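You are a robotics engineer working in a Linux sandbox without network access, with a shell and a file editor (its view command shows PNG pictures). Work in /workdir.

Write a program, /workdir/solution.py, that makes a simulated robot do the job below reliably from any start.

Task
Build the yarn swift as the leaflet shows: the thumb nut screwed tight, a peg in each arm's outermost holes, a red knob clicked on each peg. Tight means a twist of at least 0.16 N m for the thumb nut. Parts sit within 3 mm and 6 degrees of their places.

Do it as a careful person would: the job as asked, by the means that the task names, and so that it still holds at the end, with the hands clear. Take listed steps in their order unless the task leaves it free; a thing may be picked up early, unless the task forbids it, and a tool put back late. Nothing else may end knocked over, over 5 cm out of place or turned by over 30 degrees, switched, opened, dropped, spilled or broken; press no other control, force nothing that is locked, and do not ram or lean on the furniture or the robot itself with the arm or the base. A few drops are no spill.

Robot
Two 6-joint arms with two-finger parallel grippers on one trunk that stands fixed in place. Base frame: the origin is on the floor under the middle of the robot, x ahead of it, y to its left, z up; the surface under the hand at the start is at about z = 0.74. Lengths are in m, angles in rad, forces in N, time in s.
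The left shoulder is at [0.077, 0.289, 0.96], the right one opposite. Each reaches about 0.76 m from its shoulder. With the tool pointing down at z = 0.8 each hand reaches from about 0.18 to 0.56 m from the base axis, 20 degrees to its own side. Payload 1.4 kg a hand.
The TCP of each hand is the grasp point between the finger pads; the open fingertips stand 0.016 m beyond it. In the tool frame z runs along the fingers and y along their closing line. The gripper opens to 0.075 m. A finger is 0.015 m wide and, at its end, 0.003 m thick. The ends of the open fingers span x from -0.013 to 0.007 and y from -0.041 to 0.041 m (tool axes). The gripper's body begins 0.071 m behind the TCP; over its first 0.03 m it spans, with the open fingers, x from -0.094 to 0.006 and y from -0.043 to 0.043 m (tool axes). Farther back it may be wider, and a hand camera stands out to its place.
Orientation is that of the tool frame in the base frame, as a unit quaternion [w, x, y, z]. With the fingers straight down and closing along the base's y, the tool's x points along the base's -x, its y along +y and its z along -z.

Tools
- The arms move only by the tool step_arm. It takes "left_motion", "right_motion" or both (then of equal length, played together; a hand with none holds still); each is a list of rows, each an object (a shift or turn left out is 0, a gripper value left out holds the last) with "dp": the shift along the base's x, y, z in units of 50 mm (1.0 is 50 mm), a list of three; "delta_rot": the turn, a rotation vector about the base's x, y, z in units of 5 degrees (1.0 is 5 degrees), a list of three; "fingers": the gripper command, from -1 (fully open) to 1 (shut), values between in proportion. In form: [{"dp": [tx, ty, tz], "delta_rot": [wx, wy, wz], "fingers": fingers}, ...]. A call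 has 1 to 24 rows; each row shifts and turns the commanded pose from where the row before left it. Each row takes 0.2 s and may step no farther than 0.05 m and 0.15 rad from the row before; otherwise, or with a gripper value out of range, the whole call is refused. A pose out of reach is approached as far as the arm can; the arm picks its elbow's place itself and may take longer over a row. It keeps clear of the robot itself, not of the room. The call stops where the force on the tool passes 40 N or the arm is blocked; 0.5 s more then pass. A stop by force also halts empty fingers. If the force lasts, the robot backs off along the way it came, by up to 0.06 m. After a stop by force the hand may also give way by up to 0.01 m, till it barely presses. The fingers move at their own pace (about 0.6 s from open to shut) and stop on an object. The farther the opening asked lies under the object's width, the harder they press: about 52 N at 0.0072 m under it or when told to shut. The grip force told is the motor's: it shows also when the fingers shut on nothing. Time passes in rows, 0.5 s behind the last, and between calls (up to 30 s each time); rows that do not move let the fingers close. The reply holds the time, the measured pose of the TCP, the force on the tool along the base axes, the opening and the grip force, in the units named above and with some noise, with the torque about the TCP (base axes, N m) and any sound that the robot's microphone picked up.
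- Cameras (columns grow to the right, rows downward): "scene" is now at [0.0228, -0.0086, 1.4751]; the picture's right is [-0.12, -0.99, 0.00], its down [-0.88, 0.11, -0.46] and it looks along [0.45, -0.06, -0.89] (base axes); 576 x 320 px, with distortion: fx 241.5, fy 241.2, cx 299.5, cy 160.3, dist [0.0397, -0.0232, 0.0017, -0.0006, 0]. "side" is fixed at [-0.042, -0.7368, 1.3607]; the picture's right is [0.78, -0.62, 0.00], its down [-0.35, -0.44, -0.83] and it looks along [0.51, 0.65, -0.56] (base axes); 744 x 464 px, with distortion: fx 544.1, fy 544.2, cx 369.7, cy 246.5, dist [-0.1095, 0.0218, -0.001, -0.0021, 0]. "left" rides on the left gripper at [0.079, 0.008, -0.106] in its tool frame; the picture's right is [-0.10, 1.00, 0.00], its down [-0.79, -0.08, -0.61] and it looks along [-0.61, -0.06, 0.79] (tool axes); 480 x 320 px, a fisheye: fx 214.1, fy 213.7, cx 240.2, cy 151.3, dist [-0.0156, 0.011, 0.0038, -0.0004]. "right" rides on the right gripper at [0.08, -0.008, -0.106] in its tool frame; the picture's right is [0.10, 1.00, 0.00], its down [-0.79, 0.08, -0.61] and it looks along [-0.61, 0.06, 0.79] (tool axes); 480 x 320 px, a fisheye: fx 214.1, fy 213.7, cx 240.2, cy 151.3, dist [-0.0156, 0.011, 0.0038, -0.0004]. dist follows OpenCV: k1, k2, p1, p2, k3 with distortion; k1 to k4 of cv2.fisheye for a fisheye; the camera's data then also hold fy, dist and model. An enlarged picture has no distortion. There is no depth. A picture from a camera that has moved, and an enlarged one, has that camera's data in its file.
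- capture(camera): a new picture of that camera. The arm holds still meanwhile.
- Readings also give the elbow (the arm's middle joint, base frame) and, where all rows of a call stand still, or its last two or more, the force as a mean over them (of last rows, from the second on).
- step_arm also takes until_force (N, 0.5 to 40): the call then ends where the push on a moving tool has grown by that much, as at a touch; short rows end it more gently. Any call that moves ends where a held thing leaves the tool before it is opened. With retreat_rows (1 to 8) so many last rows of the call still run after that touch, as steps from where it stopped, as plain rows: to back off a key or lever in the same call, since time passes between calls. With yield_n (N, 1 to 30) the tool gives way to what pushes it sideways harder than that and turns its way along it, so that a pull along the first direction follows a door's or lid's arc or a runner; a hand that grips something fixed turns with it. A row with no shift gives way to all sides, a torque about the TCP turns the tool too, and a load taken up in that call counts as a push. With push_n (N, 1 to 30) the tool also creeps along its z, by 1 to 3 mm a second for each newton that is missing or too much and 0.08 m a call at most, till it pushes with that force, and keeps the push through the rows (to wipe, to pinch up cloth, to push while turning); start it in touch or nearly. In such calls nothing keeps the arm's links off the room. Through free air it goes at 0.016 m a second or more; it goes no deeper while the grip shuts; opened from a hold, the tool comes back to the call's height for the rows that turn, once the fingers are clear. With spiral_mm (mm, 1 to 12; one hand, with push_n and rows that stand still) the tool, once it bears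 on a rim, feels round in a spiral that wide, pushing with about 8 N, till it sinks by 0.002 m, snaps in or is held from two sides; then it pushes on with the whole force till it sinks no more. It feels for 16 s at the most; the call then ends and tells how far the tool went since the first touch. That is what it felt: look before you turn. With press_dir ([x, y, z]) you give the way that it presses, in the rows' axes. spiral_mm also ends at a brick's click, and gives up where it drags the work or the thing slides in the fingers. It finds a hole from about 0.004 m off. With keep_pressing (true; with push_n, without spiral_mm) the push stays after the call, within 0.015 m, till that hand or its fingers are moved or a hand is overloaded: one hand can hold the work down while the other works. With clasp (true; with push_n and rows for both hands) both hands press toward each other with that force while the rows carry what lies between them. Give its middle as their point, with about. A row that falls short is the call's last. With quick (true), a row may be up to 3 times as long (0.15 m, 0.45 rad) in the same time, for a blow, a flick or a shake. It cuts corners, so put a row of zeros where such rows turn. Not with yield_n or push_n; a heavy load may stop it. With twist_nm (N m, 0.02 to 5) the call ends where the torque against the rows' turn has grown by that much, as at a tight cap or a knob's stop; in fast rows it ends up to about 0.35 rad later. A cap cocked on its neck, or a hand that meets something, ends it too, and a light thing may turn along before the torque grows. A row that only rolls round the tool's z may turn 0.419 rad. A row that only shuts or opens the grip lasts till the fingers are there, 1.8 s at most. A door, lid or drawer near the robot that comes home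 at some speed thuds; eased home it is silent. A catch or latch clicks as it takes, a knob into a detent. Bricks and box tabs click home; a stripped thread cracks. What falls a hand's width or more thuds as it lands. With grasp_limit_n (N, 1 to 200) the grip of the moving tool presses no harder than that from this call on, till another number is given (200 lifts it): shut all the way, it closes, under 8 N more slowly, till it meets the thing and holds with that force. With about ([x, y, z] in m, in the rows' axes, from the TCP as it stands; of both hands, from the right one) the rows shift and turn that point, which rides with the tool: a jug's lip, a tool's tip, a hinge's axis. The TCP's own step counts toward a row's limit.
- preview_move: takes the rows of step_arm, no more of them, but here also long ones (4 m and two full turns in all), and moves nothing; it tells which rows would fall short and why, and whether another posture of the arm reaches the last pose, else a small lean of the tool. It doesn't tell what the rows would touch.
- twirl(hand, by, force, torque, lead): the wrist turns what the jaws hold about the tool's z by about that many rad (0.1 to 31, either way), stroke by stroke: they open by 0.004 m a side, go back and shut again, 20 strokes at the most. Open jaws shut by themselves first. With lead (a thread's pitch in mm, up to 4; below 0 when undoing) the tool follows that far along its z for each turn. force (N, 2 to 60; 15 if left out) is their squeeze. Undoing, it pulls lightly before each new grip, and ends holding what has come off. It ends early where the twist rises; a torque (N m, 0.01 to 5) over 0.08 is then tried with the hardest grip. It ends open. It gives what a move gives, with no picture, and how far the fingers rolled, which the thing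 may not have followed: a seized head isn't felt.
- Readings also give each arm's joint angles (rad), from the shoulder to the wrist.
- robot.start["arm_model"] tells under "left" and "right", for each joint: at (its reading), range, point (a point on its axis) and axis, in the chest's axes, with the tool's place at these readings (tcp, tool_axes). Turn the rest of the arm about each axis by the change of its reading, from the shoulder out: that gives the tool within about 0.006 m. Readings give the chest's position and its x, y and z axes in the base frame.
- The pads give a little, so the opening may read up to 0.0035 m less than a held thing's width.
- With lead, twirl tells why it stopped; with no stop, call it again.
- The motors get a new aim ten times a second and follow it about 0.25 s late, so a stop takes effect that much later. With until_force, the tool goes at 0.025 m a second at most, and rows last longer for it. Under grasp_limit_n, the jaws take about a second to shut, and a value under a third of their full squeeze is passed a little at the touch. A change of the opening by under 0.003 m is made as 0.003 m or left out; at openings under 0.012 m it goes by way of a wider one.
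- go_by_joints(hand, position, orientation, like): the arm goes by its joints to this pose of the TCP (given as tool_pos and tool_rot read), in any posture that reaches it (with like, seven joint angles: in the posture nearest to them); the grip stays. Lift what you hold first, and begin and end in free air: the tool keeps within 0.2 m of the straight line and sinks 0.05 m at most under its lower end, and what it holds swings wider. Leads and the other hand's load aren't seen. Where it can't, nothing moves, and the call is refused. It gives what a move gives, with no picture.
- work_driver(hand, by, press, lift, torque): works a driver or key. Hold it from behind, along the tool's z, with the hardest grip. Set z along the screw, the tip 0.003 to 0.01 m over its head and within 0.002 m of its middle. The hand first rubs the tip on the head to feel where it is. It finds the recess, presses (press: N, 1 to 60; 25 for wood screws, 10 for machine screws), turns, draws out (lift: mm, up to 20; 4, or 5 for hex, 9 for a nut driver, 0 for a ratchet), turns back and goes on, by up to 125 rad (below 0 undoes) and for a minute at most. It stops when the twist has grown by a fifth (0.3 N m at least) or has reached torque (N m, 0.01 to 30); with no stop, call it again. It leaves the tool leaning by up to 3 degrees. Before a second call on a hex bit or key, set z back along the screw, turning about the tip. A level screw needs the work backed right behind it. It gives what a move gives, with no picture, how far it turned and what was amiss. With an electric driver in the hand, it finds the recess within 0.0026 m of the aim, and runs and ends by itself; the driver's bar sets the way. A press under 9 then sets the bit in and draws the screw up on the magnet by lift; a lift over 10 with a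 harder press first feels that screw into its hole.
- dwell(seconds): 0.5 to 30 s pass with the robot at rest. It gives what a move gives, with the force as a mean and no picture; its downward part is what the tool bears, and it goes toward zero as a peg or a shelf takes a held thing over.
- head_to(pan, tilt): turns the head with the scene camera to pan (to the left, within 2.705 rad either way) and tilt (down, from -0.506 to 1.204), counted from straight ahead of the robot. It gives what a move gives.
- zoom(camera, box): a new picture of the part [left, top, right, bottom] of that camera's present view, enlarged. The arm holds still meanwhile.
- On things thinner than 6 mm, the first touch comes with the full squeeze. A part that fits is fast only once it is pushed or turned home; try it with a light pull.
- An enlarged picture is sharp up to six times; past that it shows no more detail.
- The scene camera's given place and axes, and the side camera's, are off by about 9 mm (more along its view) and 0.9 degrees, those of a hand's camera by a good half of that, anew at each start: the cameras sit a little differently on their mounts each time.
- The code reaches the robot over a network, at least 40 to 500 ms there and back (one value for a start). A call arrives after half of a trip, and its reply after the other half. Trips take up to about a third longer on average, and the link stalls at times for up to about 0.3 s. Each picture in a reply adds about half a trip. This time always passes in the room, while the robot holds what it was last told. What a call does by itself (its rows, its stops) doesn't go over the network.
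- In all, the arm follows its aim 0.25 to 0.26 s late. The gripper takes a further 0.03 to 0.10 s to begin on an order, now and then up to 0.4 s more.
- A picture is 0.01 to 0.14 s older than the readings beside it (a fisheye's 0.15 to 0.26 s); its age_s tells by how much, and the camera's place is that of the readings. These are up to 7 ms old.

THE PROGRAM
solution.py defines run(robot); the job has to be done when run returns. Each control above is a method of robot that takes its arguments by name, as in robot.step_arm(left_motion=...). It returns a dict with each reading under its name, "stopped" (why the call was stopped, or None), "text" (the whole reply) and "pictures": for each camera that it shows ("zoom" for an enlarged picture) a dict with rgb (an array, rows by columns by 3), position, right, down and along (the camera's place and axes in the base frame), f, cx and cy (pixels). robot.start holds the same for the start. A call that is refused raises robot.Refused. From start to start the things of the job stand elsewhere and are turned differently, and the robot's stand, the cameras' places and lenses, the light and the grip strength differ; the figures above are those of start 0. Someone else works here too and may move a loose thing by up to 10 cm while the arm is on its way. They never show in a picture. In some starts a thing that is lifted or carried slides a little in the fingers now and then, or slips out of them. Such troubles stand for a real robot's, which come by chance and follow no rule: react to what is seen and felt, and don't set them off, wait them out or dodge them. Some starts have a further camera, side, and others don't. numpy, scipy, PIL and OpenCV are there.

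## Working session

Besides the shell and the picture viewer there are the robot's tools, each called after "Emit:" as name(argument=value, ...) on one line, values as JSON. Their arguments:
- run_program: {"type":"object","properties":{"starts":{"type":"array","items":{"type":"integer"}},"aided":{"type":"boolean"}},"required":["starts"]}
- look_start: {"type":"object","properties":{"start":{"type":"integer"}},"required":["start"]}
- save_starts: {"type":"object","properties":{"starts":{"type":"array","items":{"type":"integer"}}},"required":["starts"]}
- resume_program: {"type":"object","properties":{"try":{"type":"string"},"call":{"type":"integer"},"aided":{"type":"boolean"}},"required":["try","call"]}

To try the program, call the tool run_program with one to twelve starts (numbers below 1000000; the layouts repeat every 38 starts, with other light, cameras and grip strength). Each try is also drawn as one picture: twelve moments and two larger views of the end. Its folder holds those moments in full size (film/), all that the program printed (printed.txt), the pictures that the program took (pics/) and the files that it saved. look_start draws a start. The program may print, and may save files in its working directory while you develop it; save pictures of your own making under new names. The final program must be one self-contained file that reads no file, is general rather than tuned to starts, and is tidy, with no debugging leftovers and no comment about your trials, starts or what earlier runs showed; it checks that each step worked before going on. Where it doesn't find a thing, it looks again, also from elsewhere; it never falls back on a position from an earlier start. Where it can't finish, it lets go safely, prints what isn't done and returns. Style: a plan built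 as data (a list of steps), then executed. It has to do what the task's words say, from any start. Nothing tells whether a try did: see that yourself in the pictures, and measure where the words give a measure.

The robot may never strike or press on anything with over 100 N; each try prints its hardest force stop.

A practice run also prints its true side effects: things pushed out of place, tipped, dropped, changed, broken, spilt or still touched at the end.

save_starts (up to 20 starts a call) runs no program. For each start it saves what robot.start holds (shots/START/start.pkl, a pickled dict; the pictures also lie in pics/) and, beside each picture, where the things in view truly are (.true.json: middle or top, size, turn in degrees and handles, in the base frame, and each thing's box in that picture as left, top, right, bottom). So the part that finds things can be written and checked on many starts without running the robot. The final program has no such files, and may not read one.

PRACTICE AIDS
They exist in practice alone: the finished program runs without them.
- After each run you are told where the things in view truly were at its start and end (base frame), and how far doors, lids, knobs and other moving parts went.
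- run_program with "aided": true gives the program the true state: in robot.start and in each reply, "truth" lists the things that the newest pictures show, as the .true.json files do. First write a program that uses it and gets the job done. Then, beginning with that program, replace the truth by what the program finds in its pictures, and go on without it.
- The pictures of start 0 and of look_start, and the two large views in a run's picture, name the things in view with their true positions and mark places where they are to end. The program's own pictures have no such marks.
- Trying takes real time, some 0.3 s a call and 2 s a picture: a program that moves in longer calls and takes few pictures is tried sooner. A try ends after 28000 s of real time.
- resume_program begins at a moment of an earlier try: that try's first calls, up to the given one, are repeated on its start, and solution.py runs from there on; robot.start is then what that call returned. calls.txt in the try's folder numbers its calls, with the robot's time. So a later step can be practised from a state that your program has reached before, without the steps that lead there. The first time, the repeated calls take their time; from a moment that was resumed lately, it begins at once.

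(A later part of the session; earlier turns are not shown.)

```bash
cd /workdir && wc -l src/*.py && df -h . | tail -1 && cat src/h_skills.py
```

```text
   135 src/a_geom.py
   293 src/b_model.py
   270 src/c_vision.py
   264 src/d_arm.py
   194 src/e_find.py
   254 src/f_bench.py
   342 src/g_hands.py
   369 src/h_skills.py
   222 src/i_plan.py
  2343 total
/dev/vda        252G   32G   50G  39% /


# --------------------------------------------------------------------------- handling the parts

# degrees by which a part may lean when it is set down, the best first; at 90 it is laid down
LEANS = {**dict.fromkeys(KIT, (0, 12, -12, 22, -22, 32, -32, 90, -90)), **dict.fromkeys(BARS, (0, 34, 42)),
         "foot": (0,), "knob": (0, 12, -12, 22, -22, 32, -32, 40, -40, 90, -90),
         "peg": (90, 75, 60, 45, 30, -30, -45, -60, -75, -90)}
ASKEW = {"spacer": 1.2, "washer": 3, "nut": 2, "peg": 2, "knob": 2.5}     # degrees it may lean going on
NUT_HOME, THREAD = 0.077, 0.00125
SNUG, TIGHT, FIRM = 0.13, 0.19, 0.27                      # N m on the nut, beyond the wrist's friction
ROCK = 6 * DEG                                            # how far the arms give way to a push


class Fitter(Hands):
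    """Taking, setting down, turning and fitting."""

    def __init__(self, robot):
        super().__init__(robot)
        self.wound, self.idle = 0.0, []                   # the nut's turns, and the twists that they took

    def approach(self, plan):
        self.park(but=plan.arm)
        self.travel(plan.arm, plan.at @ HOVER, width_of(plan.part) + GAPE)
        self.inspect(plan.arm, plan.part)

    def take(self, plan):
        """Picks a part up; gives False, with the hand over it, if it lies otherwise than planned."""
        arm, part, width = plan.arm, plan.part, width_of(plan.part)
        part.T, offset = plan.stance, inv(plan.stance) @ plan.at
        before = part.middle
        self.approach(plan)
        change = np.r_[part.middle - before, rotvec((inv(plan.stance) @ part.T)[:3, :3])]
        if np.linalg.norm(change[:3]) > 0.008 or np.linalg.norm(change[3:]) > (15 if part.rolls else 6) * DEG:
            return False
        at = part.T @ offset
        arm.move(shifted(at, Z * 0.002), pace=0.015)
        if arm.trim(at, PADS, np.diag([2 * MM, 2 * MM, 1.5 * MM] + [1.5 * DEG] * 3), 5) > 3:
            raise Setback(f"the {arm.hand} hand does not get round the {part.kind}")
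        arm.grip(0)
        if not -0.0055 < arm.opening - width < 0.002:
            raise Setback(f"the fingers have not closed on the {part.kind}")
        if part.kind not in BARS:                         # once lifted, its distance is hard to tell
            self.look(arm, free=[part])
        T = inv(arm.T) @ part.T
        axis = T[:3, 1 if part.kind in BARS and not part.toppled else 2]
        T = turned(T, swing(axis, Y * axis if part.kind in BARS else axis - Y * axis), PADS)
        self.forget(part)
        part.T = part.home = shifted(T, -Y * apply(T, Z * 0.009)[1])
        part.carried, part.solids, part.tries = True, part.solids + SHADED.get(part.kind, []), 0
        arm.load, arm.held, arm.heard = part, arm.opening, ""
        arm.move(shifted(arm.T, 0.035 * (Z if part.kind in (*BARS, *FIXTURES) else -arm.T[:3, 2])), pace=0.012)
        return True

    def let_go(self, arm, rise):
        part, arm.load = arm.load, None
        part = Body(part.kind, arm.T @ part.T)
        self.bodies.append(part)
        arm.grip(arm.opening + 0.013)
        arm.move(shifted(arm.T, rise * (Z if abs(arm.T[2, 1]) < 0.4 else -arm.T[:3, 2])), pace=0.02)
        return part

    def set_down(self, arm, seats):
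        """Stands the part in a hand on one of some places on the board."""
        part = arm.load
        plan = self.choose_put(arm, seats, 0.01, LEANS[part.kind]) if seats else Plan(np.inf)
        if plan.cost == np.inf:
            raise Setback(f"there is no place to set the {part.kind} down")
        self.travel(arm, shifted(plan.put, Z * 0.03) @ inv(part.T))
        self.look(arm, apply(arm.T, part.middle), [part])
        arm.move(shifted(plan.put, -Z * 0.003) @ inv(part.T), pace=0.01, free=False)
        part = self.let_go(arm, 0.05)
        tilt = 90 if part.kind == "peg" else 90 * part.toppled
        part.T = Room(self.bodies[:1]).let_down(posed(part.kind, part.middle, course(part), tilt)).T
        self.inspect(arm, part)

    def lay_down(self, arm):
        """Lowers the part in a hand straight down till it rests on something, and lets go."""
        lowest = min(apply(arm.T @ arm.load.T, solid.corners)[:, 2].min() for solid in arm.load.solids)
        arm.move(shifted(arm.T, Z * (TOP - lowest)), pace=0.01, free=False, until_force=10)
        self.forget(self.let_go(arm, 0.05))

    def put_aside(self, arm):
        self.set_down(arm, self.free_spots(arm.load, arm.T[:3, 3]))

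    def relocate(self, part):
        """Moves a part that is awkward to take to a free spot."""
        spots = self.free_spots(part, part.p)
        plan = self.choose_move(part, spots)
        if plan.cost < np.inf:
            if self.take(plan):
                self.set_down(plan.arm, spots)
            return
        for rotor, angle in itertools.product(self.built("lower arm"), (45, 22, -22, 90)):
            with supposing(rotor, rotor.T @ flat(0, 0, 0, angle * DEG)):
                plan = self.choose_move(part, spots)
            if plan.cost < np.inf:
                self.turn_arms(angle * DEG)
                return self.relocate(part)
        with supposing(part, flat(*part.middle[:2], TOP + 0.02, yaw_of(part.T))):
            plan = self.choose_move(part, spots)          # perhaps it lies otherwise than it seems
        part.tries += 1
        if plan.cost == np.inf or part.tries > 1:
            self.distrust(part)
            raise Setback(f"no hand can take the {part.kind}")
        self.approach(plan)

    def choose_move(self, part, spots):
        plan = self.choose(part, spots, 0.01, LEANS[part.kind])
        if plan.cost > 10 and part.kind in RISES:
            return min(plan, self.choose(part, spots, 0.01, LEANS[part.kind], True), key=lambda p: p.cost)
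        return plan

    def pushes(self, angle):
        """Ways to turn the arms with the side of the shut fingers: costs, hands and tool poses."""
        rotor, sign = self.one("lower arm"), np.sign(angle)
        corners = np.vstack([solid.samples for solid in gripper(0).solids])
        spokes = yaw_of(rotor.T) + np.arange(0, 4, 1 if self.built("upper arm") else 2) * np.pi / 2
        for arm in self.arms:
            ways, costs = [], []
            for skew, pitch in itertools.product(range(-90, 91, 30), (0, 12, 24)):
                R = turn(Z * (arm.chain.bearing(rotor.p) + skew * DEG)) @ turn(-Y * pitch * DEG) @ DOWN
                points = corners @ R.T
                tips = points[points[:, 2] < points[:, 2].min() + 0.016]
                for spoke, radius in itertools.product(spokes, (0.075, 0.11)):
                    ways.append([])
                    costs.append(0.002 * pitch ** 2 + 0.5 * (radius < 0.1))
                    for step in np.r_[-sign * 0.014 / radius, np.linspace(0, angle, 5)]:
                        out = heading(spoke + step)
                        ahead = sign * np.cross(Z, out)
                        ways[-1].append(pose(rotor.p + radius * out - (0.015 + (tips @ ahead).max()) * ahead
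                                             + Z * (0.002 - tips[:, 2].min()), R))
            ways = np.array(ways)
            lifted = nudged(ways[:, [0, -1]], np.r_[Z * 0.04, 0, 0, 0])
            costs = costs + 3 * strain(arm, np.concatenate([ways, lifted], 1)).mean(1)
            yield from ((cost, arm, way) for cost, way in zip(costs, ways) if cost < np.inf)

    def push_arms(self, angle):
        """Turns the arms in one push; gives False if no hand can."""
        rotor, rooms, solids = self.one("lower arm"), [], hand_solids(0)
        for step in np.r_[0, np.linspace(0, angle, 5)]:
            with supposing(rotor, rotor.T @ flat(0, 0, 0, step)):
                rooms.append(self.room(*self.swift()[1:]))
        for _, arm, way in sorted(self.pushes(angle), key=lambda push: push[0]):
            if arm.load is None and all(room.gap(solids, shifted(T, Z * rise), 0.012) > 0.01
                                        for room, T in zip(rooms, way) for rise in (0, 0.04)):
                break
        else:
            return False
        self.park(but=arm)
        self.travel(arm, shifted(way[0], Z * 0.04), 0)
        before = flat(*rotor.p, yaw_of(rotor.T))
        self.look(arm, free=self.swift())
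        if abs(wrap(yaw_of(rotor.T) - yaw_of(before))) < 4 * DEG:
            way = nudged(way, np.r_[rotor.p - before[:3, 3], 0, 0, 0])
            arm.move(way[0], pace=0.015)
            arm.follow(np.vstack([arm.line(*way[1:], pace=0.008)]), free=False)
            arm.move(shifted(arm.T, unit(way[-2, :3, 3] - way[-1, :3, 3]) * 0.003 + Z * 0.04), pace=0.02)
            rotor.place(flat(*rotor.p, yaw_of(before) + angle))
            self.look(arm, free=self.swift())
        return True

    def turn_arms(self, angle, within=7 * DEG):
        """Turns the arms about the bolt by an angle."""
        rotor, foot = self.one("lower arm"), self.one("foot")
        left, most = angle, 100 * DEG
        goal = yaw_of(rotor.T) - yaw_of(foot.T) + angle
        for _ in range(10):
            if abs(left) < within:
                return
            if not self.push_arms(left / np.ceil(abs(left) / most)):
                most /= 2
            left = wrap(goal - yaw_of(rotor.T) + yaw_of(foot.T))
        raise Setback("the arms do not turn as they should")

    def line_up(self, arm, base, seat, entry, other, farther):
        """Brings the part in a hand over its seat, so that the shoulder alone lowers it in.

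        Unless the other hand sees better, the part is taken to be so much farther off than it looks.
        """
        part, free = arm.load, [arm.load] + list(dict.fromkeys(self.swift() + base.chain))
        part.slack, supports, lefts = 1.0, [], []
        for attempt in range(6):
            self.look(arm, apply(base.T @ seat, Z * entry), free,
                      wide=attempt == 0 or part.kind in BARS)
            if base.support < 0.2 and base.seen > 30:
                raise Setback(f"the {base.kind} is not where it was")
            supports.append(part.support)
            if other:
                self.cross_look(arm, other, base)
            held = shifted(part.T, farther * part.slack * unit(part.p - arm.mount[:3, 3]))
            (q,), (margin,) = arm.solve(shifted(base.T @ seat, Z * entry) @ inv(held), arm.q)
            if margin < 0 or np.linalg.norm(rotvec((inv(arm.T) @ arm.forward(q)[0][0])[:3, :3])) > 15 * DEG:
                raise Setback(f"the {part.kind} has turned in the fingers, or its place has")
            motion = arm.forward(q)[1][0][:, 1]
            motion, rate = motion / motion[2], np.eye(6)[1] / motion[2]
            askew, spin = ASKEW.get(part.kind, 1.5) * DEG, (1.5 if part.kind in LAPPED else 8) * DEG
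            slack = np.diag([0.6 * MM, 0.6 * MM, 0, askew, askew, spin])
            slack[2], before = 0.002 * motion, arm.q
            lefts.append(arm.trim(arm.forward(q + 0.0055 * rate)[0][0], part.p, slack,
                                  enough=1 + 0.12 * attempt))
            settled = attempt and lefts[-1] < 1.6 and np.abs(arm.q - before).max() < 0.012
            if settled or attempt > 1 and min(lefts) > 3:
                break
        if part.kind == "knob" and max(supports) < 0.5:
            part.tries = np.inf
            raise Setback("the knob lies the wrong way in the fingers")
        if lefts[-1] > 2.5:
            raise Setback(f"the {part.kind} cannot be lined up from here")
        return rate

    def insert(self, arm, base, seat):
        """Fits the part in a hand to its seat and lets go of it."""
        part, entry = arm.load, FITS[arm.load.kind][2]
        plan = self.choose_put(arm, [(0, base.T @ seat)], entry)
        part.tries += 1
        if plan.cost == np.inf:
            raise Setback(f"the {arm.hand} hand does not reach the {part.kind}'s place")
        seat = inv(base.T) @ plan.put

        def tool(height):
            return shifted(base.T @ seat, Z * height) @ inv(part.T)

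        def height():
            return (arm.T @ part.T - base.T @ seat)[2, 3]

        finish = {"peg": self.press_peg, "knob": self.press_knob}.get(part.kind, self.slide_down)
        self.park(but=arm)
        self.travel(arm, tool(entry + 0.02))
        other = self.watcher(arm, plan.put[:3, 3] + Z * entry)
        for farther in (0, -0.002, 0.002, -0.004):
            rate = self.line_up(arm, base, seat, entry, other, farther)
            path = [arm.q - rate * (height() - entry + 0.007) * t for t in (1 / 3, 2 / 3, 1)]
            arm.follow(path, free=False)
            if height() > entry - 0.003:
                arm.follow(path[-1:], free=False, push=4)
            if finish(arm, tool, height):
                break
            print(f"the {part.kind} did not go in; once more")
            arm.move(tool(max(height(), 0) + 0.005), tool(entry + 0.012), pace=0.012, free=False)
        else:
            raise Setback(f"the {part.kind} does not go in")
        part = self.let_go(arm, {"peg": 0.06, "knob": 0.045}.get(part.kind, max(entry + 0.012, 0.03)))
        part.mount(base, spun_like(seat, inv(base.T) @ part.T) if part.kind == "lower arm" else seat)
        free = dict.fromkeys(self.swift() + [body for body in part.chain if body.kind in PLAY])
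        self.look(arm, part.middle, list(free), wide=True)
        if part.support < 0.2 and part.seen > 10:
            self.forget(part)
            raise Setback(f"the {part.kind} is not seen in its place")

    def slide_down(self, arm, tool, height):
        """Lowers a part that has met the bolt's end down the bolt."""
        part, entry = arm.load, FITS[arm.load.kind][2]
        if height() > entry - 0.002:
            return False
        for level in (0.014, -0.004) if part.kind in LAPPED else (-0.004,):
            for aim in np.linspace(height(), level, int(abs(height() - level) / 0.02) + 2)[1:]:
                arm.move(tool(aim), pace=0.008, free=False)
                if height() > max(aim, 0) + 0.011:
                    return False
            if level > 0:
                self.look(arm, apply(arm.T, part.p), [part] + self.swift())
                arm.trim(tool(level), part.p, np.diag([2 * MM, 2 * MM, 3 * MM, 2 * DEG, 2 * DEG, 0.8 * DEG]), 4)
        tips = apply(inv(part.T), np.vstack([solid.corners for solid in FINGERS[1]]))[:, 2].min()
        if height() + min(tips, 0) > 0.002:
            arm.move(tool(-0.004), free=False, push=5)
            arm.relax()
        return height() + min(tips, 0) < 0.0045

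    def rocked(self, T, tilt, less=0.0):
        """A tool pose at an arm's end, when the arms have given way by a tilt; it may lean less."""
        hub = self.one("lower arm").p
        axis = np.cross(Z, unit((T[:3, 3] - hub) * [1, 1, 0]))
        return turned(turned(T, -axis * less, apply(T, PADS)), axis * tilt, hub)

    def press_peg(self, arm, tool, height):
        """Pushes a peg home; one that has missed its hole stands too high at the arms' stop."""
        path = arm.line(tool(0.002), self.rocked(tool(0), ROCK), pace=0.006)
        arm.follow(path, free=False)
        if height() > -0.013:
            arm.follow(path[-1:], free=False, push=4)
        if height() > -0.0115:
            return False
        arm.press(-7 * Z)
        arm.move(self.rocked(tool(0), DEG), pace=0.008, free=False)
        return True

    def press_knob(self, arm, tool, height):
        """Presses a knob on, harder and harder, till it is heard to snap. The push goes inward,
        lest the swift tip; that leans the peg in its hole, and the knob has to lean with it."""
        def snapped():
            return "snap" in arm.heard or "click" in arm.heard

        way = self.rocked(pose(arm.T[:3, 3]), 2 * ROCK)[:3, :3] @ -Z
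        for less in (2 * DEG, 4.5 * DEG):
            arm.move(self.rocked(tool(0), ROCK, less), pace=0.006, free=False)
            for force in (8, 12, 15, 18, 21, 24):
                before = arm.T
                arm.press(force * way)
                skids = height() < -0.035 or force > 12 and np.linalg.norm((arm.T - before)[:2, 3]) > 0.004
                if skids or snapped():
                    break
            arm.relax()
            if skids or snapped():
                break
        if snapped():
            arm.move(self.rocked(tool(0), DEG), pace=0.008, free=False)
        return snapped()

    def stroke(self, nut):
        """The hand, grasp and yaws of the longest clockwise turn that can be given the nut."""
        best = (-np.inf,)
        for arm, pitch in itertools.product(self.arms, range(0, 25, 6)):
            yaws, way = arm.chain.bearing(nut.p) + np.arange(135, -136, -7.5) * DEG, grasp("nut", pitch * DEG)
            poses = np.array([[flat(*nut.p[:2], TOP + z, yaw) @ way for z in (NUT_HOME, 0.105)] for yaw in yaws])
            runs = itertools.groupby(zip(np.isfinite(strain(arm, poses)).all(1), yaws), key=lambda r: r[0])
            for run in ([yaw for _, yaw in group] for ok, group in runs if ok):
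                best = max(best, (len(run) - 0.4 * pitch, arm, way, np.array(run)), key=lambda b: b[0])
        if len(best) == 1 or len(best[3]) < 6:
            raise Setback("no hand can turn the nut")
        return best[1:]

    def wind(self, arm, path):
        """One stroke on the gripped nut. Once it is snug, it is pressed hard, so that the feet
        hold on the board, and turned on. Gives the steps made and the twist then reached."""
        done, twists = 0, []
        while done < len(path) - 1 and len(twists) < 5 and max(twists, default=0) < FIRM:
            steps = 2 if twists else 4 if self.wound > 4.4 or not self.idle else 16
            arm.follow(path[done + 1:done + 1 + steps], free=False, push=17 if twists else 9)
            done = min(done + steps, len(path) - 1)
            twist = arm.twist - np.median(self.idle or [min(arm.twist, 0.25)])
            if twists or twist > SNUG:
                twists.append(twist)
            else:
                self.idle.append(arm.twist)
            if twists and self.wound < 3.5:
                raise Setback("the nut binds before it is down")
        return done, max(twists[1:] + [twist for twist in twists if twist > FIRM], default=0)

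    def screw(self, nut):
        """Screws the nut down, stroke by stroke, till it is tight."""
        foot, free = nut.base, self.swift() + [nut]
        arm, way, yaws = self.stroke(nut)

        def tool(yaw, rise=0.002):
            return flat(*(nut.p + Z * rise), yaw) @ way

        self.park(but=arm)
        self.travel(arm, tool(yaws[0], 0.025), 0.055)
        self.look(arm, nut.middle, free, wide=True)
        arm.move(tool(yaws[0]), pace=0.012)
        self.look(arm, nut.middle, free)
        for _ in range(int(10 * 2 * np.pi / np.ptp(yaws))):
            arm.trim(tool(yaws[0]), PADS, np.diag([1.5 * MM] * 3 + [1.5 * DEG] * 2 + [8 * DEG]), 3)
            arm.grip(0)
            if abs(arm.opening - GRIPS["nut"][0]) > 0.003:
                raise Setback("the fingers have not closed on the nut")
            done, twist = self.wind(arm, arm.solve([tool(yaw) for yaw in yaws])[0])
            arm.relax()
            arm.grip(0.055)
            turns = (yaws[0] - yaws[done]) / (2 * np.pi)
            self.wound += turns
            nut.mount(foot, flat(0, 0, max(NUT_HOME, nut.seat[2, 3] - THREAD * turns)))
            arm.follow(arm.solve([tool(yaw, 0.004) for yaw in yaws[done::-1]])[0])
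            self.look(arm, nut.middle, free, wide=self.wound > 4.4)
            if twist > TIGHT and nut.seat[2, 3] < NUT_HOME + 0.004:
                arm.move(tool(yaws[0], 0.025), pace=0.015)
                return
        raise Setback("the nut does not come tight")
```

```bash
cd /workdir && cat src/g_hands.py
```

```text
# --------------------------------------------------------------------------- choosing grasps

DOWN = np.diag([-1.0, 1.0, -1.0])
PARK, HOLD = (0.26, 0.37, 1.01), (0.36, 0.3, 1.0)         # where an empty hand waits, and a full one
# where a hand looks from, in the board's frame: x, y to its own side, and its turn inward
VANTAGES = ((-0.1, 0.22, 70), (-0.1, 0.08, 20), (-0.08, 0.33, 0), (-0.02, 0.25, -50))
LOOKOUTS = ((0.33, 0.3, 1.01), (0.36, 0.37, 1.01), (0.3, 0.39, 1.01), (0.43, 0.39, 1.01), (0.35, 0.24, 1.03))
# kind: width between the fingers, height of the fingertips over the part's underside
GRIPS = {**{kind: (0.030, 0.003) for kind in BARS}, "spacer": (0.040, 0.003), "washer": (0.034, 0.0015),
         "nut": (0.027, 0.005), "peg": (0.014, 0.045), "knob": (0.024, 0.0025)}
# mm higher up that the fingers still hold a part
RISES = {"knob": (0, 3, 6), "nut": (0, 4), "spacer": (0, 9, 18), "peg": (0, -22, -11, 14)}
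GAPE = 0.016                                              # room round a part between the open fingers
HOVER = pose(-Z * 0.05)                                   # from a grasp back to where the hand looks at it
Plan = namedtuple("Plan", "cost arm part stance at seat put", defaults=[None] * 6)


def grasp(kind, pitch, along=0.0, rise=0.0):
    """The tool's pose in a part's frame; a pitch above zero leans the wrist back."""
    height = GRIPS[kind][1] + rise + 0.007 * (abs(np.cos(pitch)) + abs(np.sin(pitch)))
    return pose((along, 0, height), turn(-Y * pitch) @ DOWN) @ pose(-PADS)


@functools.cache
def grasps(kind, toppled, rough):
    """Costs of the ways to hold a kind of part, and these ways; rough ones only serve to move it."""
    if kind in BARS and toppled:
        on_side = pose((0, -0.015, 0.009), turn(-X * np.pi / 2))
        ways = [(0.002 * pitch ** 2, on_side @ spin @ grasp(kind, pitch * DEG, along * MM, 0.012))
                for spin in spins(kind) for pitch in range(-8, 33, 8) for along in (25, -25)]
    elif kind in BARS:
        offsets = {"foot": (38, 55, -38), "lower arm": (25, 35, -25, -35, -45)}.get(kind, (28, 38, -38, -48))
        ways = [(0.002 * pitch ** 2 + 0.02 * abs(along) + (along < 0), grasp(kind, pitch * DEG, along * MM))
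                for pitch in range(-8, 33, 8) for along in offsets]
    elif rough:
        ways = [(0.3 * rise + 0.2 * abs(along), grasp(kind, pitch * DEG, along * MM, rise * MM))
                for pitch in (range(-126, 127, 6) if toppled else range(-78, 49, 6))
                for along in (0, 3) for rise in RISES.get(kind, (0,))]
    else:
        ways = [(0.002 * (pitch - 8) ** 2 + 1.5 * (abs(pitch) > 40), grasp(kind, pitch * DEG))
                for pitch in range(-44, 45, 8)]
        ways += [(0.08 * pitch + 0.2 * back, grasp(kind, side * pitch * DEG, -side * back * MM))
                 for pitch in (*range(52, 93, 5), 102, 112, 122) for side in (1, -1) if toppled
                 for back in ((4.5,) if kind == "peg" else (0, 3.5))]
    if toppled == 2 and kind not in BARS:
        ways = [(cost, upended(kind) @ T) for cost, T in ways]
    if kind == "washer":                                  # on its post it can be taken deeper
        ways += [(cost - 1.5, shifted(T, -Z * 0.004)) for cost, T in ways]
    part = Room([Body(kind, pose())])
    ways = [way for way in ways if part.gap(SHAPES["gripper"] + SHAPES["camera"], way[1]) > 0.004]
    return tuple(map(np.array, zip(*ways)))


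def width_of(part):
    return extent(part.kind)[1] if part.kind in BARS and part.toppled else GRIPS[part.kind][0]


def spins(kind):
    """The turns about its own z that leave a part looking the same."""
    return [flat(0, 0, 0, yaw) for yaw in np.arange(0, 360, 180 if kind in BARS else 15) * DEG]


def strain(arm, poses):
    """How awkward each tool pose is for an arm; inf where it is out of reach."""
    costs = np.full(poses.shape[:-2], np.inf)
    likely = (poses[..., 2, 2] < -0.4) & (arm.chain.distance(poses[..., :3, 3]) < 0.75)
    if likely.any():
        q, margin = arm.solve(poses[likely])
        room = np.maximum(np.minimum(q - arm.chain.low, arm.chain.high - q), 0.01)
        cost = 0.1 * q[:, 5] ** 2 + (0.05 / room).sum(1) + 0.3 / room[:, 2] + 4 * np.maximum(0.72 - room[:, 2], 0)
        cost += sum(3 * np.exp(-((q - bad) ** 2).sum(1) / 0.1) for bad in arm.shunned)
        cost[(margin < 0.06) | (room[:, 2] < 0.33)] = np.inf
        read_poses = arm.chain.forward(q)[0]
        for k in np.flatnonzero(np.isfinite(cost) & (read_poses[:, 0, 3] < 0.33)):
            points = apply(read_poses[k], HAND_POINTS)
            spare = (np.linalg.norm(points - np.clip(points, *PLATFORM), axis=1) - PLATFORM_GAP).min()
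            cost[k] += 300 * max(0, 0.012 - spare) if spare > 0 else np.inf
        costs[likely] = cost
    return costs


HAND_POINTS = np.vstack([solid.samples[::2] for solid in hand_solids(0.045)])
PLATFORM = np.sort(SHAPES["platform"][0].corners, 0)[[0, -1]]
PLATFORM_GAP = np.where(HAND_POINTS[:, 0] > 0.05, 0.007, 0.014)       # the camera may come closer


@contextlib.contextmanager
def supposing(body, T):
    before = body.T
    body.place(T)
    try:
        yield
    finally:
        body.place(before)


class Hands(Bench):
    """Getting about without touching anything."""

    def room(self, *but, arm=None):
        """What a hand has to keep off; given an arm, the other hand is part of it."""
        things = [body for body in self.around() if body not in but]
        things += [Body("backdrop", board.T) for board in self.all("board")] + [self.trunk]
        for other in self.arms:
            if arm not in (None, other):
                things.append(Body("gripper", other.T))
                things[-1].solids = hand_solids(other.opening, other.load)
        return Room(things)

    def clutter(self, *but, above=0.003):
        """A function that tells how far points are, seen from above, from what stands on the board."""
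        points = np.vstack([solid.samples for solid in self.room(*but).solids])
        tree = cKDTree(points[points[:, 2] > TOP + above, :2])
        return lambda where: tree.query(np.asarray(where)[..., :2])[0]

    def travel(self, arm, goal, grip=None):
        """Goes to a tool pose by a way that is lifted, and bent, just enough to clear everything."""
        q, margin = arm.solve(goal)
        if margin[0] < 0:
            raise Setback(f"the {arm.hand} hand does not reach that far")
        solids, room = hand_solids(max(arm.opening, grip or 0), arm.load), self.room(arm=arm)
        ends, arm.goal = arm.forward(np.array([arm.q, q[0]]))[0], q[0]
        allowed = np.array([room.gap(solids, T) - 0.002 for T in ends])
        leeway = min(0.015, room.wrist_gap(arm, np.array([arm.q, arm.goal])) - 0.002)

        def better(best, corners):
            """Of two ways, the one that lacks the smaller share of the clearance it should have."""
            path = arm.sweep(*corners, arm.goal, pace=0.015)
            lack = max(0.0, (leeway - room.wrist_gap(arm, path)) / 0.02)
            for T in arm.forward(path)[0]:
                away = np.linalg.norm(ends[:, :3, 3] - T[:3, 3], axis=1)
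                need = min(0.018, *(allowed + 0.2 * np.maximum(away - 0.03, 0)))
                lack = max(lack, (need - room.gap(solids, T, need)) / (max(need, 0) + 0.004))
                if lack >= best[0]:
                    return best
            return lack, corners

        heights, best, chance = ends[:, 2, 3], (np.inf,), np.random.default_rng(len(arm.shunned))
        ladders = [arm.rungs(end, int((heights.max() + 0.22 - z) / 0.02)) for end, z in zip((arm.q, arm.goal), heights)]
        for level in np.arange(heights.min(), heights.max() + 0.2, 0.02):
            if best[0] > 0:
                best = better(best, [rungs[max(0, round((level - z) / 0.02))] for rungs, z in zip(ladders, heights)])
        best = best[0], np.linspace(*best[1], 3)
        for _ in range(300):
            if best[0] > 0.15:
                bend = chance.normal(0, chance.choice([0.04, 0.12]), (3, 6)) * (chance.random((3, 1)) < 0.5)
                best = better(best, np.clip(best[1] + bend, arm.chain.low + 0.04, arm.chain.high - 0.04))
        if best[0] > 0.6:
            raise Setback(f"the {arm.hand} hand finds no clear way")
        closing = grip is not None and grip < arm.opening - 0.002
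        arm.lag = (arm.lag + LAG) / 2                     # friction differs from place to place
        reply = arm.follow(arm.sweep(*best[1], arm.goal), None if closing else grip)
        if reply["stopped"] or np.linalg.norm(arm.T[:3, 3] - goal[:3, 3]) > 0.025:
            raise Setback(f"the {arm.hand} hand did not arrive")
        if closing:
            arm.grip(grip)

    def park(self, but=None):
        """Takes the hands out of the way."""
        for arm in self.arms:
            place = np.array(HOLD if arm.load else PARK) * [1, arm.side, 1]
            if arm is not but and np.linalg.norm(arm.T[:3, 3] - place) > 0.04:
                self.travel(arm, pose(place, turn(Z * arm.chain.bearing(place)) @ DOWN))

    @staticmethod
    def in_sight(arm, T, point):
        """Whether a point, with room around it, shows past the open fingers of a hand at T."""
        P = apply(inv(T @ arm.mount), point + 0.035 * np.vstack([np.zeros(3), np.eye(3), -np.eye(3)]))
        return (arm.lens.shows(arm.lens.project(P), 25).all()
                and np.isinf(cast([(gripper(OPEN), inv(arm.mount))], unit(P))[0]).all())

    def watcher(self, arm, point):
        """Aims the other hand's camera at a point from the side; gives that hand, if it can."""
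        other = self.arms[arm is self.arms[0]]
        ways = np.array([pose(place, turn(Z * (np.arctan2(*(point - place)[1::-1]) + other.side * aside))
                              @ turn(-Y * pitch * DEG) @ DOWN)
                         for place in np.array(LOOKOUTS) * [1, other.side, 1]
                         for aside in (0, 0.35, 0.7) for pitch in (20, 35, 50)])
        ways = ways[[self.in_sight(other, T, point) for T in ways]]
        eyes = (ways @ other.mount)[:, :3, 3]
        alike = unit(eyes - point) @ unit((arm.T @ arm.mount)[:3, 3] - point)
        costs = strain(other, ways) + 5 * np.abs(np.linalg.norm(eyes - point, axis=1) - 0.45) + 3 * alike ** 4
        room, hand = self.room(arm=other), Body("gripper", pose())
        hand.solids = hand_solids(arm.opening)
        for k in np.argsort(costs)[:np.isfinite(costs).sum() * (other.load is None)]:
            hidden = cast([(hand, shifted(arm.T, -eyes[k] - Z * 0.02))], unit(point - eyes[k])[None])[0][0]
            if (hidden > np.linalg.norm(point - eyes[k]) - 0.02 and room.gap(hand_solids(OPEN), ways[k], 0.06) > 0.05
                    and room.wrist_gap(other, other.solve(ways[k])[0]) > 0.02):
                self.travel(other, ways[k], OPEN)
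                self.look(other)
                return other
        return None

    def view_from(self, arm, x, y, inward):
        """Takes an empty hand high over the board and gives what its camera shows."""
        place = apply(self.one("board").T, (x, arm.side * y, 0.18))
        place[0] = max(place[0], 0.3)
        ways = np.array([pose(place, turn(-Z * arm.side * inward * DEG) @ turn(-Y * pitch * DEG) @ DOWN)
                         for pitch in (0, 10, 20, 30)])
        self.park(but=arm)
        self.travel(arm, ways[np.isfinite(strain(arm, ways)).argmax()], OPEN)
        if arm.hand not in self.offsets:
            return self.calibrate(arm)
        return self.look(arm, place * [1, 1, 0] + Z * TOP, self.swift())

    def take_stock(self):
        """Takes the hands away, follows a swift that has moved and forgets parts that are gone."""
        self.park()
        sight = self.overview()
        self.adjust(sight, self.around(), self.swift() + self.built("peg"), 0.11)
        for part in self.bodies[1:]:
            if (part.kind in ("peg", "knob") or not part.base and not part.riders) and part in self.bodies:
                if Search(sight, self.around()).gain(part)[1] < -0.03 and part.support < 0.3:
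                    self.forget(part)

    def glean(self, sight, arm):
        """Adds the missing parts that a sight shows: in their seats, if they are due, or loose."""
        astray = self.unfound is not None
        due = [kind for kind in FITS if len(self.built(kind)) < KIT.count(kind)][:1] + ["knob"]
        for kind in due if astray and self.all("foot") else ():
            for base, seat in self.seats(kind):
                if kind in self.missing():
                    part = Search(sight, self.around(arm)).trial(kind, base.T @ seat)
                    if (part.support > 0.65 and part.seen > 10 and part.total > 15
                            and np.linalg.norm(part.p - (base.T @ seat)[:3, 3]) < 0.005):
                        part.mount(base, spun_like(seat, inv(base.T) @ part.T) if kind == "lower arm" else seat)
                        self.bodies.append(part)
        self.bodies += Search(sight, self.around(arm), self.phantoms, astray).find(self.missing())
        return sight, arm

    def survey(self):
        """Looks for all parts whose place is not known, from more and more viewpoints."""
        self.park()
        sights = [self.glean(self.overview(), None)]
        for vantage, arm in itertools.product(VANTAGES, self.arms):
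            if arm.load is None and (self.missing() or arm.hand not in self.offsets):
                with contextlib.suppress(Setback):
                    sights.append(self.glean(self.view_from(arm, *vantage), arm))
        for (phantoms, sure), (sight, arm) in itertools.product(((self.phantoms, 0.3), ((), 0.5)), sights):
            search = Search(sight, self.around(arm), phantoms, astray=self.unfound is not None)
            self.bodies += search.find(self.missing(), sure)
        self.unfound = len(self.missing())

    @staticmethod
    def first_clear(arm, poses, starts, costs, opening, room):
        """The cheapest of some tool poses that the hand can come to from its start."""
        solids = hand_solids(opening)
        for k in np.argsort(costs)[:np.isfinite(costs).sum()]:
            way = (starts[k] - poses[k])[:3, 3]
            if (all(room.gap(solids, shifted(poses[k], way * t), 0.002) > 0.0012 for t in (0, 0.25, 0.6, 1))
                    and room.wrist_gap(arm, arm.solve([poses[k], starts[k]])[0]) > 0.015):
                return costs[k], k
        return np.inf, 0

    def best_put(self, arm, puts, costs, opening, entry, room):
        """The easiest of some tool poses to come down to from the height entry."""
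        starts = nudged(puts, np.r_[Z * (entry + 0.02), 0, 0, 0])
        return self.first_clear(arm, puts, starts, costs + strain(arm, np.array([puts, starts])).sum(0), opening, room)

    @staticmethod
    def places(kind, seats, leans):
        """All poses that put a part on one of the seats: their costs, seats' numbers and poses.

        A part that is laid down had best have its top toward the robot.
        """
        corners, found = np.vstack([solid.corners for solid in SHAPES[kind]]), []
        for lean in leans:
            R, laid = turn((X if kind in BARS else Y) * lean * DEG), max(abs(lean), leans[0]) > 45
            leaning = pose((*(-R[:2, 2] * extent(kind)[1] / 2), -(corners @ R[2]).min()), R)
            for (k, (cost, T)), spin in itertools.product(enumerate(seats), spins(kind)):
                put = T @ spin @ leaning
                found.append((cost + 0.003 * (abs(lean) - leans[0]) ** 2 + 3 * laid * (1 + put[0, 2]), k, put))
        return map(np.array, zip(*found))

    @staticmethod
    def stances(part):
        """All poses that a part may be taken to have, and the hand's extra roll: with costs."""
        if part.kind in BARS:
            return [(0.01 * roll ** 2, part.T @ spin,
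                     pose(Z * 0.02 * abs(np.sin(roll * DEG)), turn(X * roll * DEG)))
                    for spin in spins(part.kind) for roll in (0, 5, -5, 10, -10, 14, -14, 18, -18)
                    if not (roll and part.toppled)]
        ends, middle = [part.T], Z * extent(part.kind)[1] / 2
        if part.kind == "spacer" and part.toppled:
            ends.append(part.T @ upended(part.kind))
        stances = [(0, T @ spin, pose()) for T in ends for spin in spins(part.kind)]
        if part.askew and not part.toppled:               # the closing fingers right it
            stances += [(8 * abs(roll), T, turned(pose(), X * roll, middle)) for _, T, _ in stances
                        for roll in -np.arcsin(T[2, 1]) * np.array([0.5, 1]) if abs(roll) > 5 * DEG]
        return stances

    def choose(self, part, seats, entry, leans=(0,), rough=False):
        """The easiest way to take a part and put it on one of the seats, (cost, pose) pairs,
        coming down from the height entry."""
        best, room, width = Plan(np.inf), self.room(part), width_of(part)
        above = Room(self.bodies[:1] + [body for body in self.swift()[1:] if body is not part])
        if not seats or above.gap(part.solids, shifted(part.T, Z * (0.066 - extent(part.kind)[1] / 2))) < 0.006:
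            return best
        grasp_costs, ways = grasps(part.kind, part.toppled, rough)
        place_costs, numbers, places = self.places(part.kind, seats, leans)
        stance_costs, stances, rolls = map(np.array, zip(*self.stances(part)))
        picks = (stances @ rolls)[None] @ ways[:, None]
        for arm in self.arms:
            pick_costs = grasp_costs[:, None] + stance_costs + strain(arm, np.array([picks, picks @ HOVER])).sum(0)
            pick_costs[room.hides(part.middle, (picks @ HOVER @ arm.mount)[..., :3, 3])] = np.inf
            for g in np.argsort(pick_costs.min(1)):
                if pick_costs[g].min() + place_costs.min() + 0.7 >= best.cost:
                    break
                put_cost, k = self.best_put(arm, places @ ways[g], place_costs, width + 0.012, entry, room)
                if put_cost + pick_costs[g].min() < best.cost:
                    pick_cost, j = self.first_clear(arm, picks[g], picks[g] @ HOVER, pick_costs[g], width + GAPE, room)
                    if put_cost + pick_cost < best.cost:
                        best = Plan(put_cost + pick_cost, arm, part, stances[j], picks[g, j], numbers[k], places[k])
        return best

    def choose_put(self, arm, seats, entry, leans=(0,)):
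        """The easiest pose on one of the seats for the part that a hand holds."""
        costs, numbers, places = self.places(arm.load.kind, seats, leans)
        cost, k = self.best_put(arm, places @ inv(arm.load.T), costs, arm.opening + 0.012, entry, self.room())
        return Plan(cost, arm, arm.load, seat=numbers[k], put=places[k])

    def free_spots(self, part, near):
        """A few places on the board where a part is in nobody's way and easy to take."""
        clutter, board = self.clutter(part), self.one("board").T
        radius = extent(part.kind)[0] + 0.035 * (part.kind == "peg")
        hubs = [foot.p for foot in self.all("foot") if foot is not part]
        length = max(0, np.ptp(np.vstack([solid.corners for solid in part.solids])[:, 0]) / 2 - radius)
        line = np.linspace(-length, length, 13)[:, None] * X
        spots = []
        for x, y, yaw in itertools.product(np.arange(-0.11, 0.15, 0.04), np.arange(-0.36, 0.37, 0.04),
                                           np.arange(0, 180, 15 if part.kind in BARS else 180) * DEG):
            T = board @ flat(x, y, 0, yaw)
            points, local = apply(T, line), apply(flat(x, y, 0, yaw), line)[:, :2] / MM
            gap = clutter(points).min() - radius
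            if gap > 0.014 and T[0, 3] > 0.25 and ((local > MAT[:, 0]) & (local < MAT[:, 1])).all():
                reach = min(arm.chain.distance(T[:3, 3]) for arm in self.arms)
                spots.append((3 * np.linalg.norm(T[:3, 3] - near) + 15 * abs(reach - 0.33)
                              + 100 * max(0, 0.035 - gap)
                              + sum(40 * max(0, 0.23 - np.linalg.norm(T[:3, 3] - hub)) for hub in hubs), T))
        return sorted(spots, key=lambda spot: spot[0])[:12 if part.kind in BARS else 3]
```

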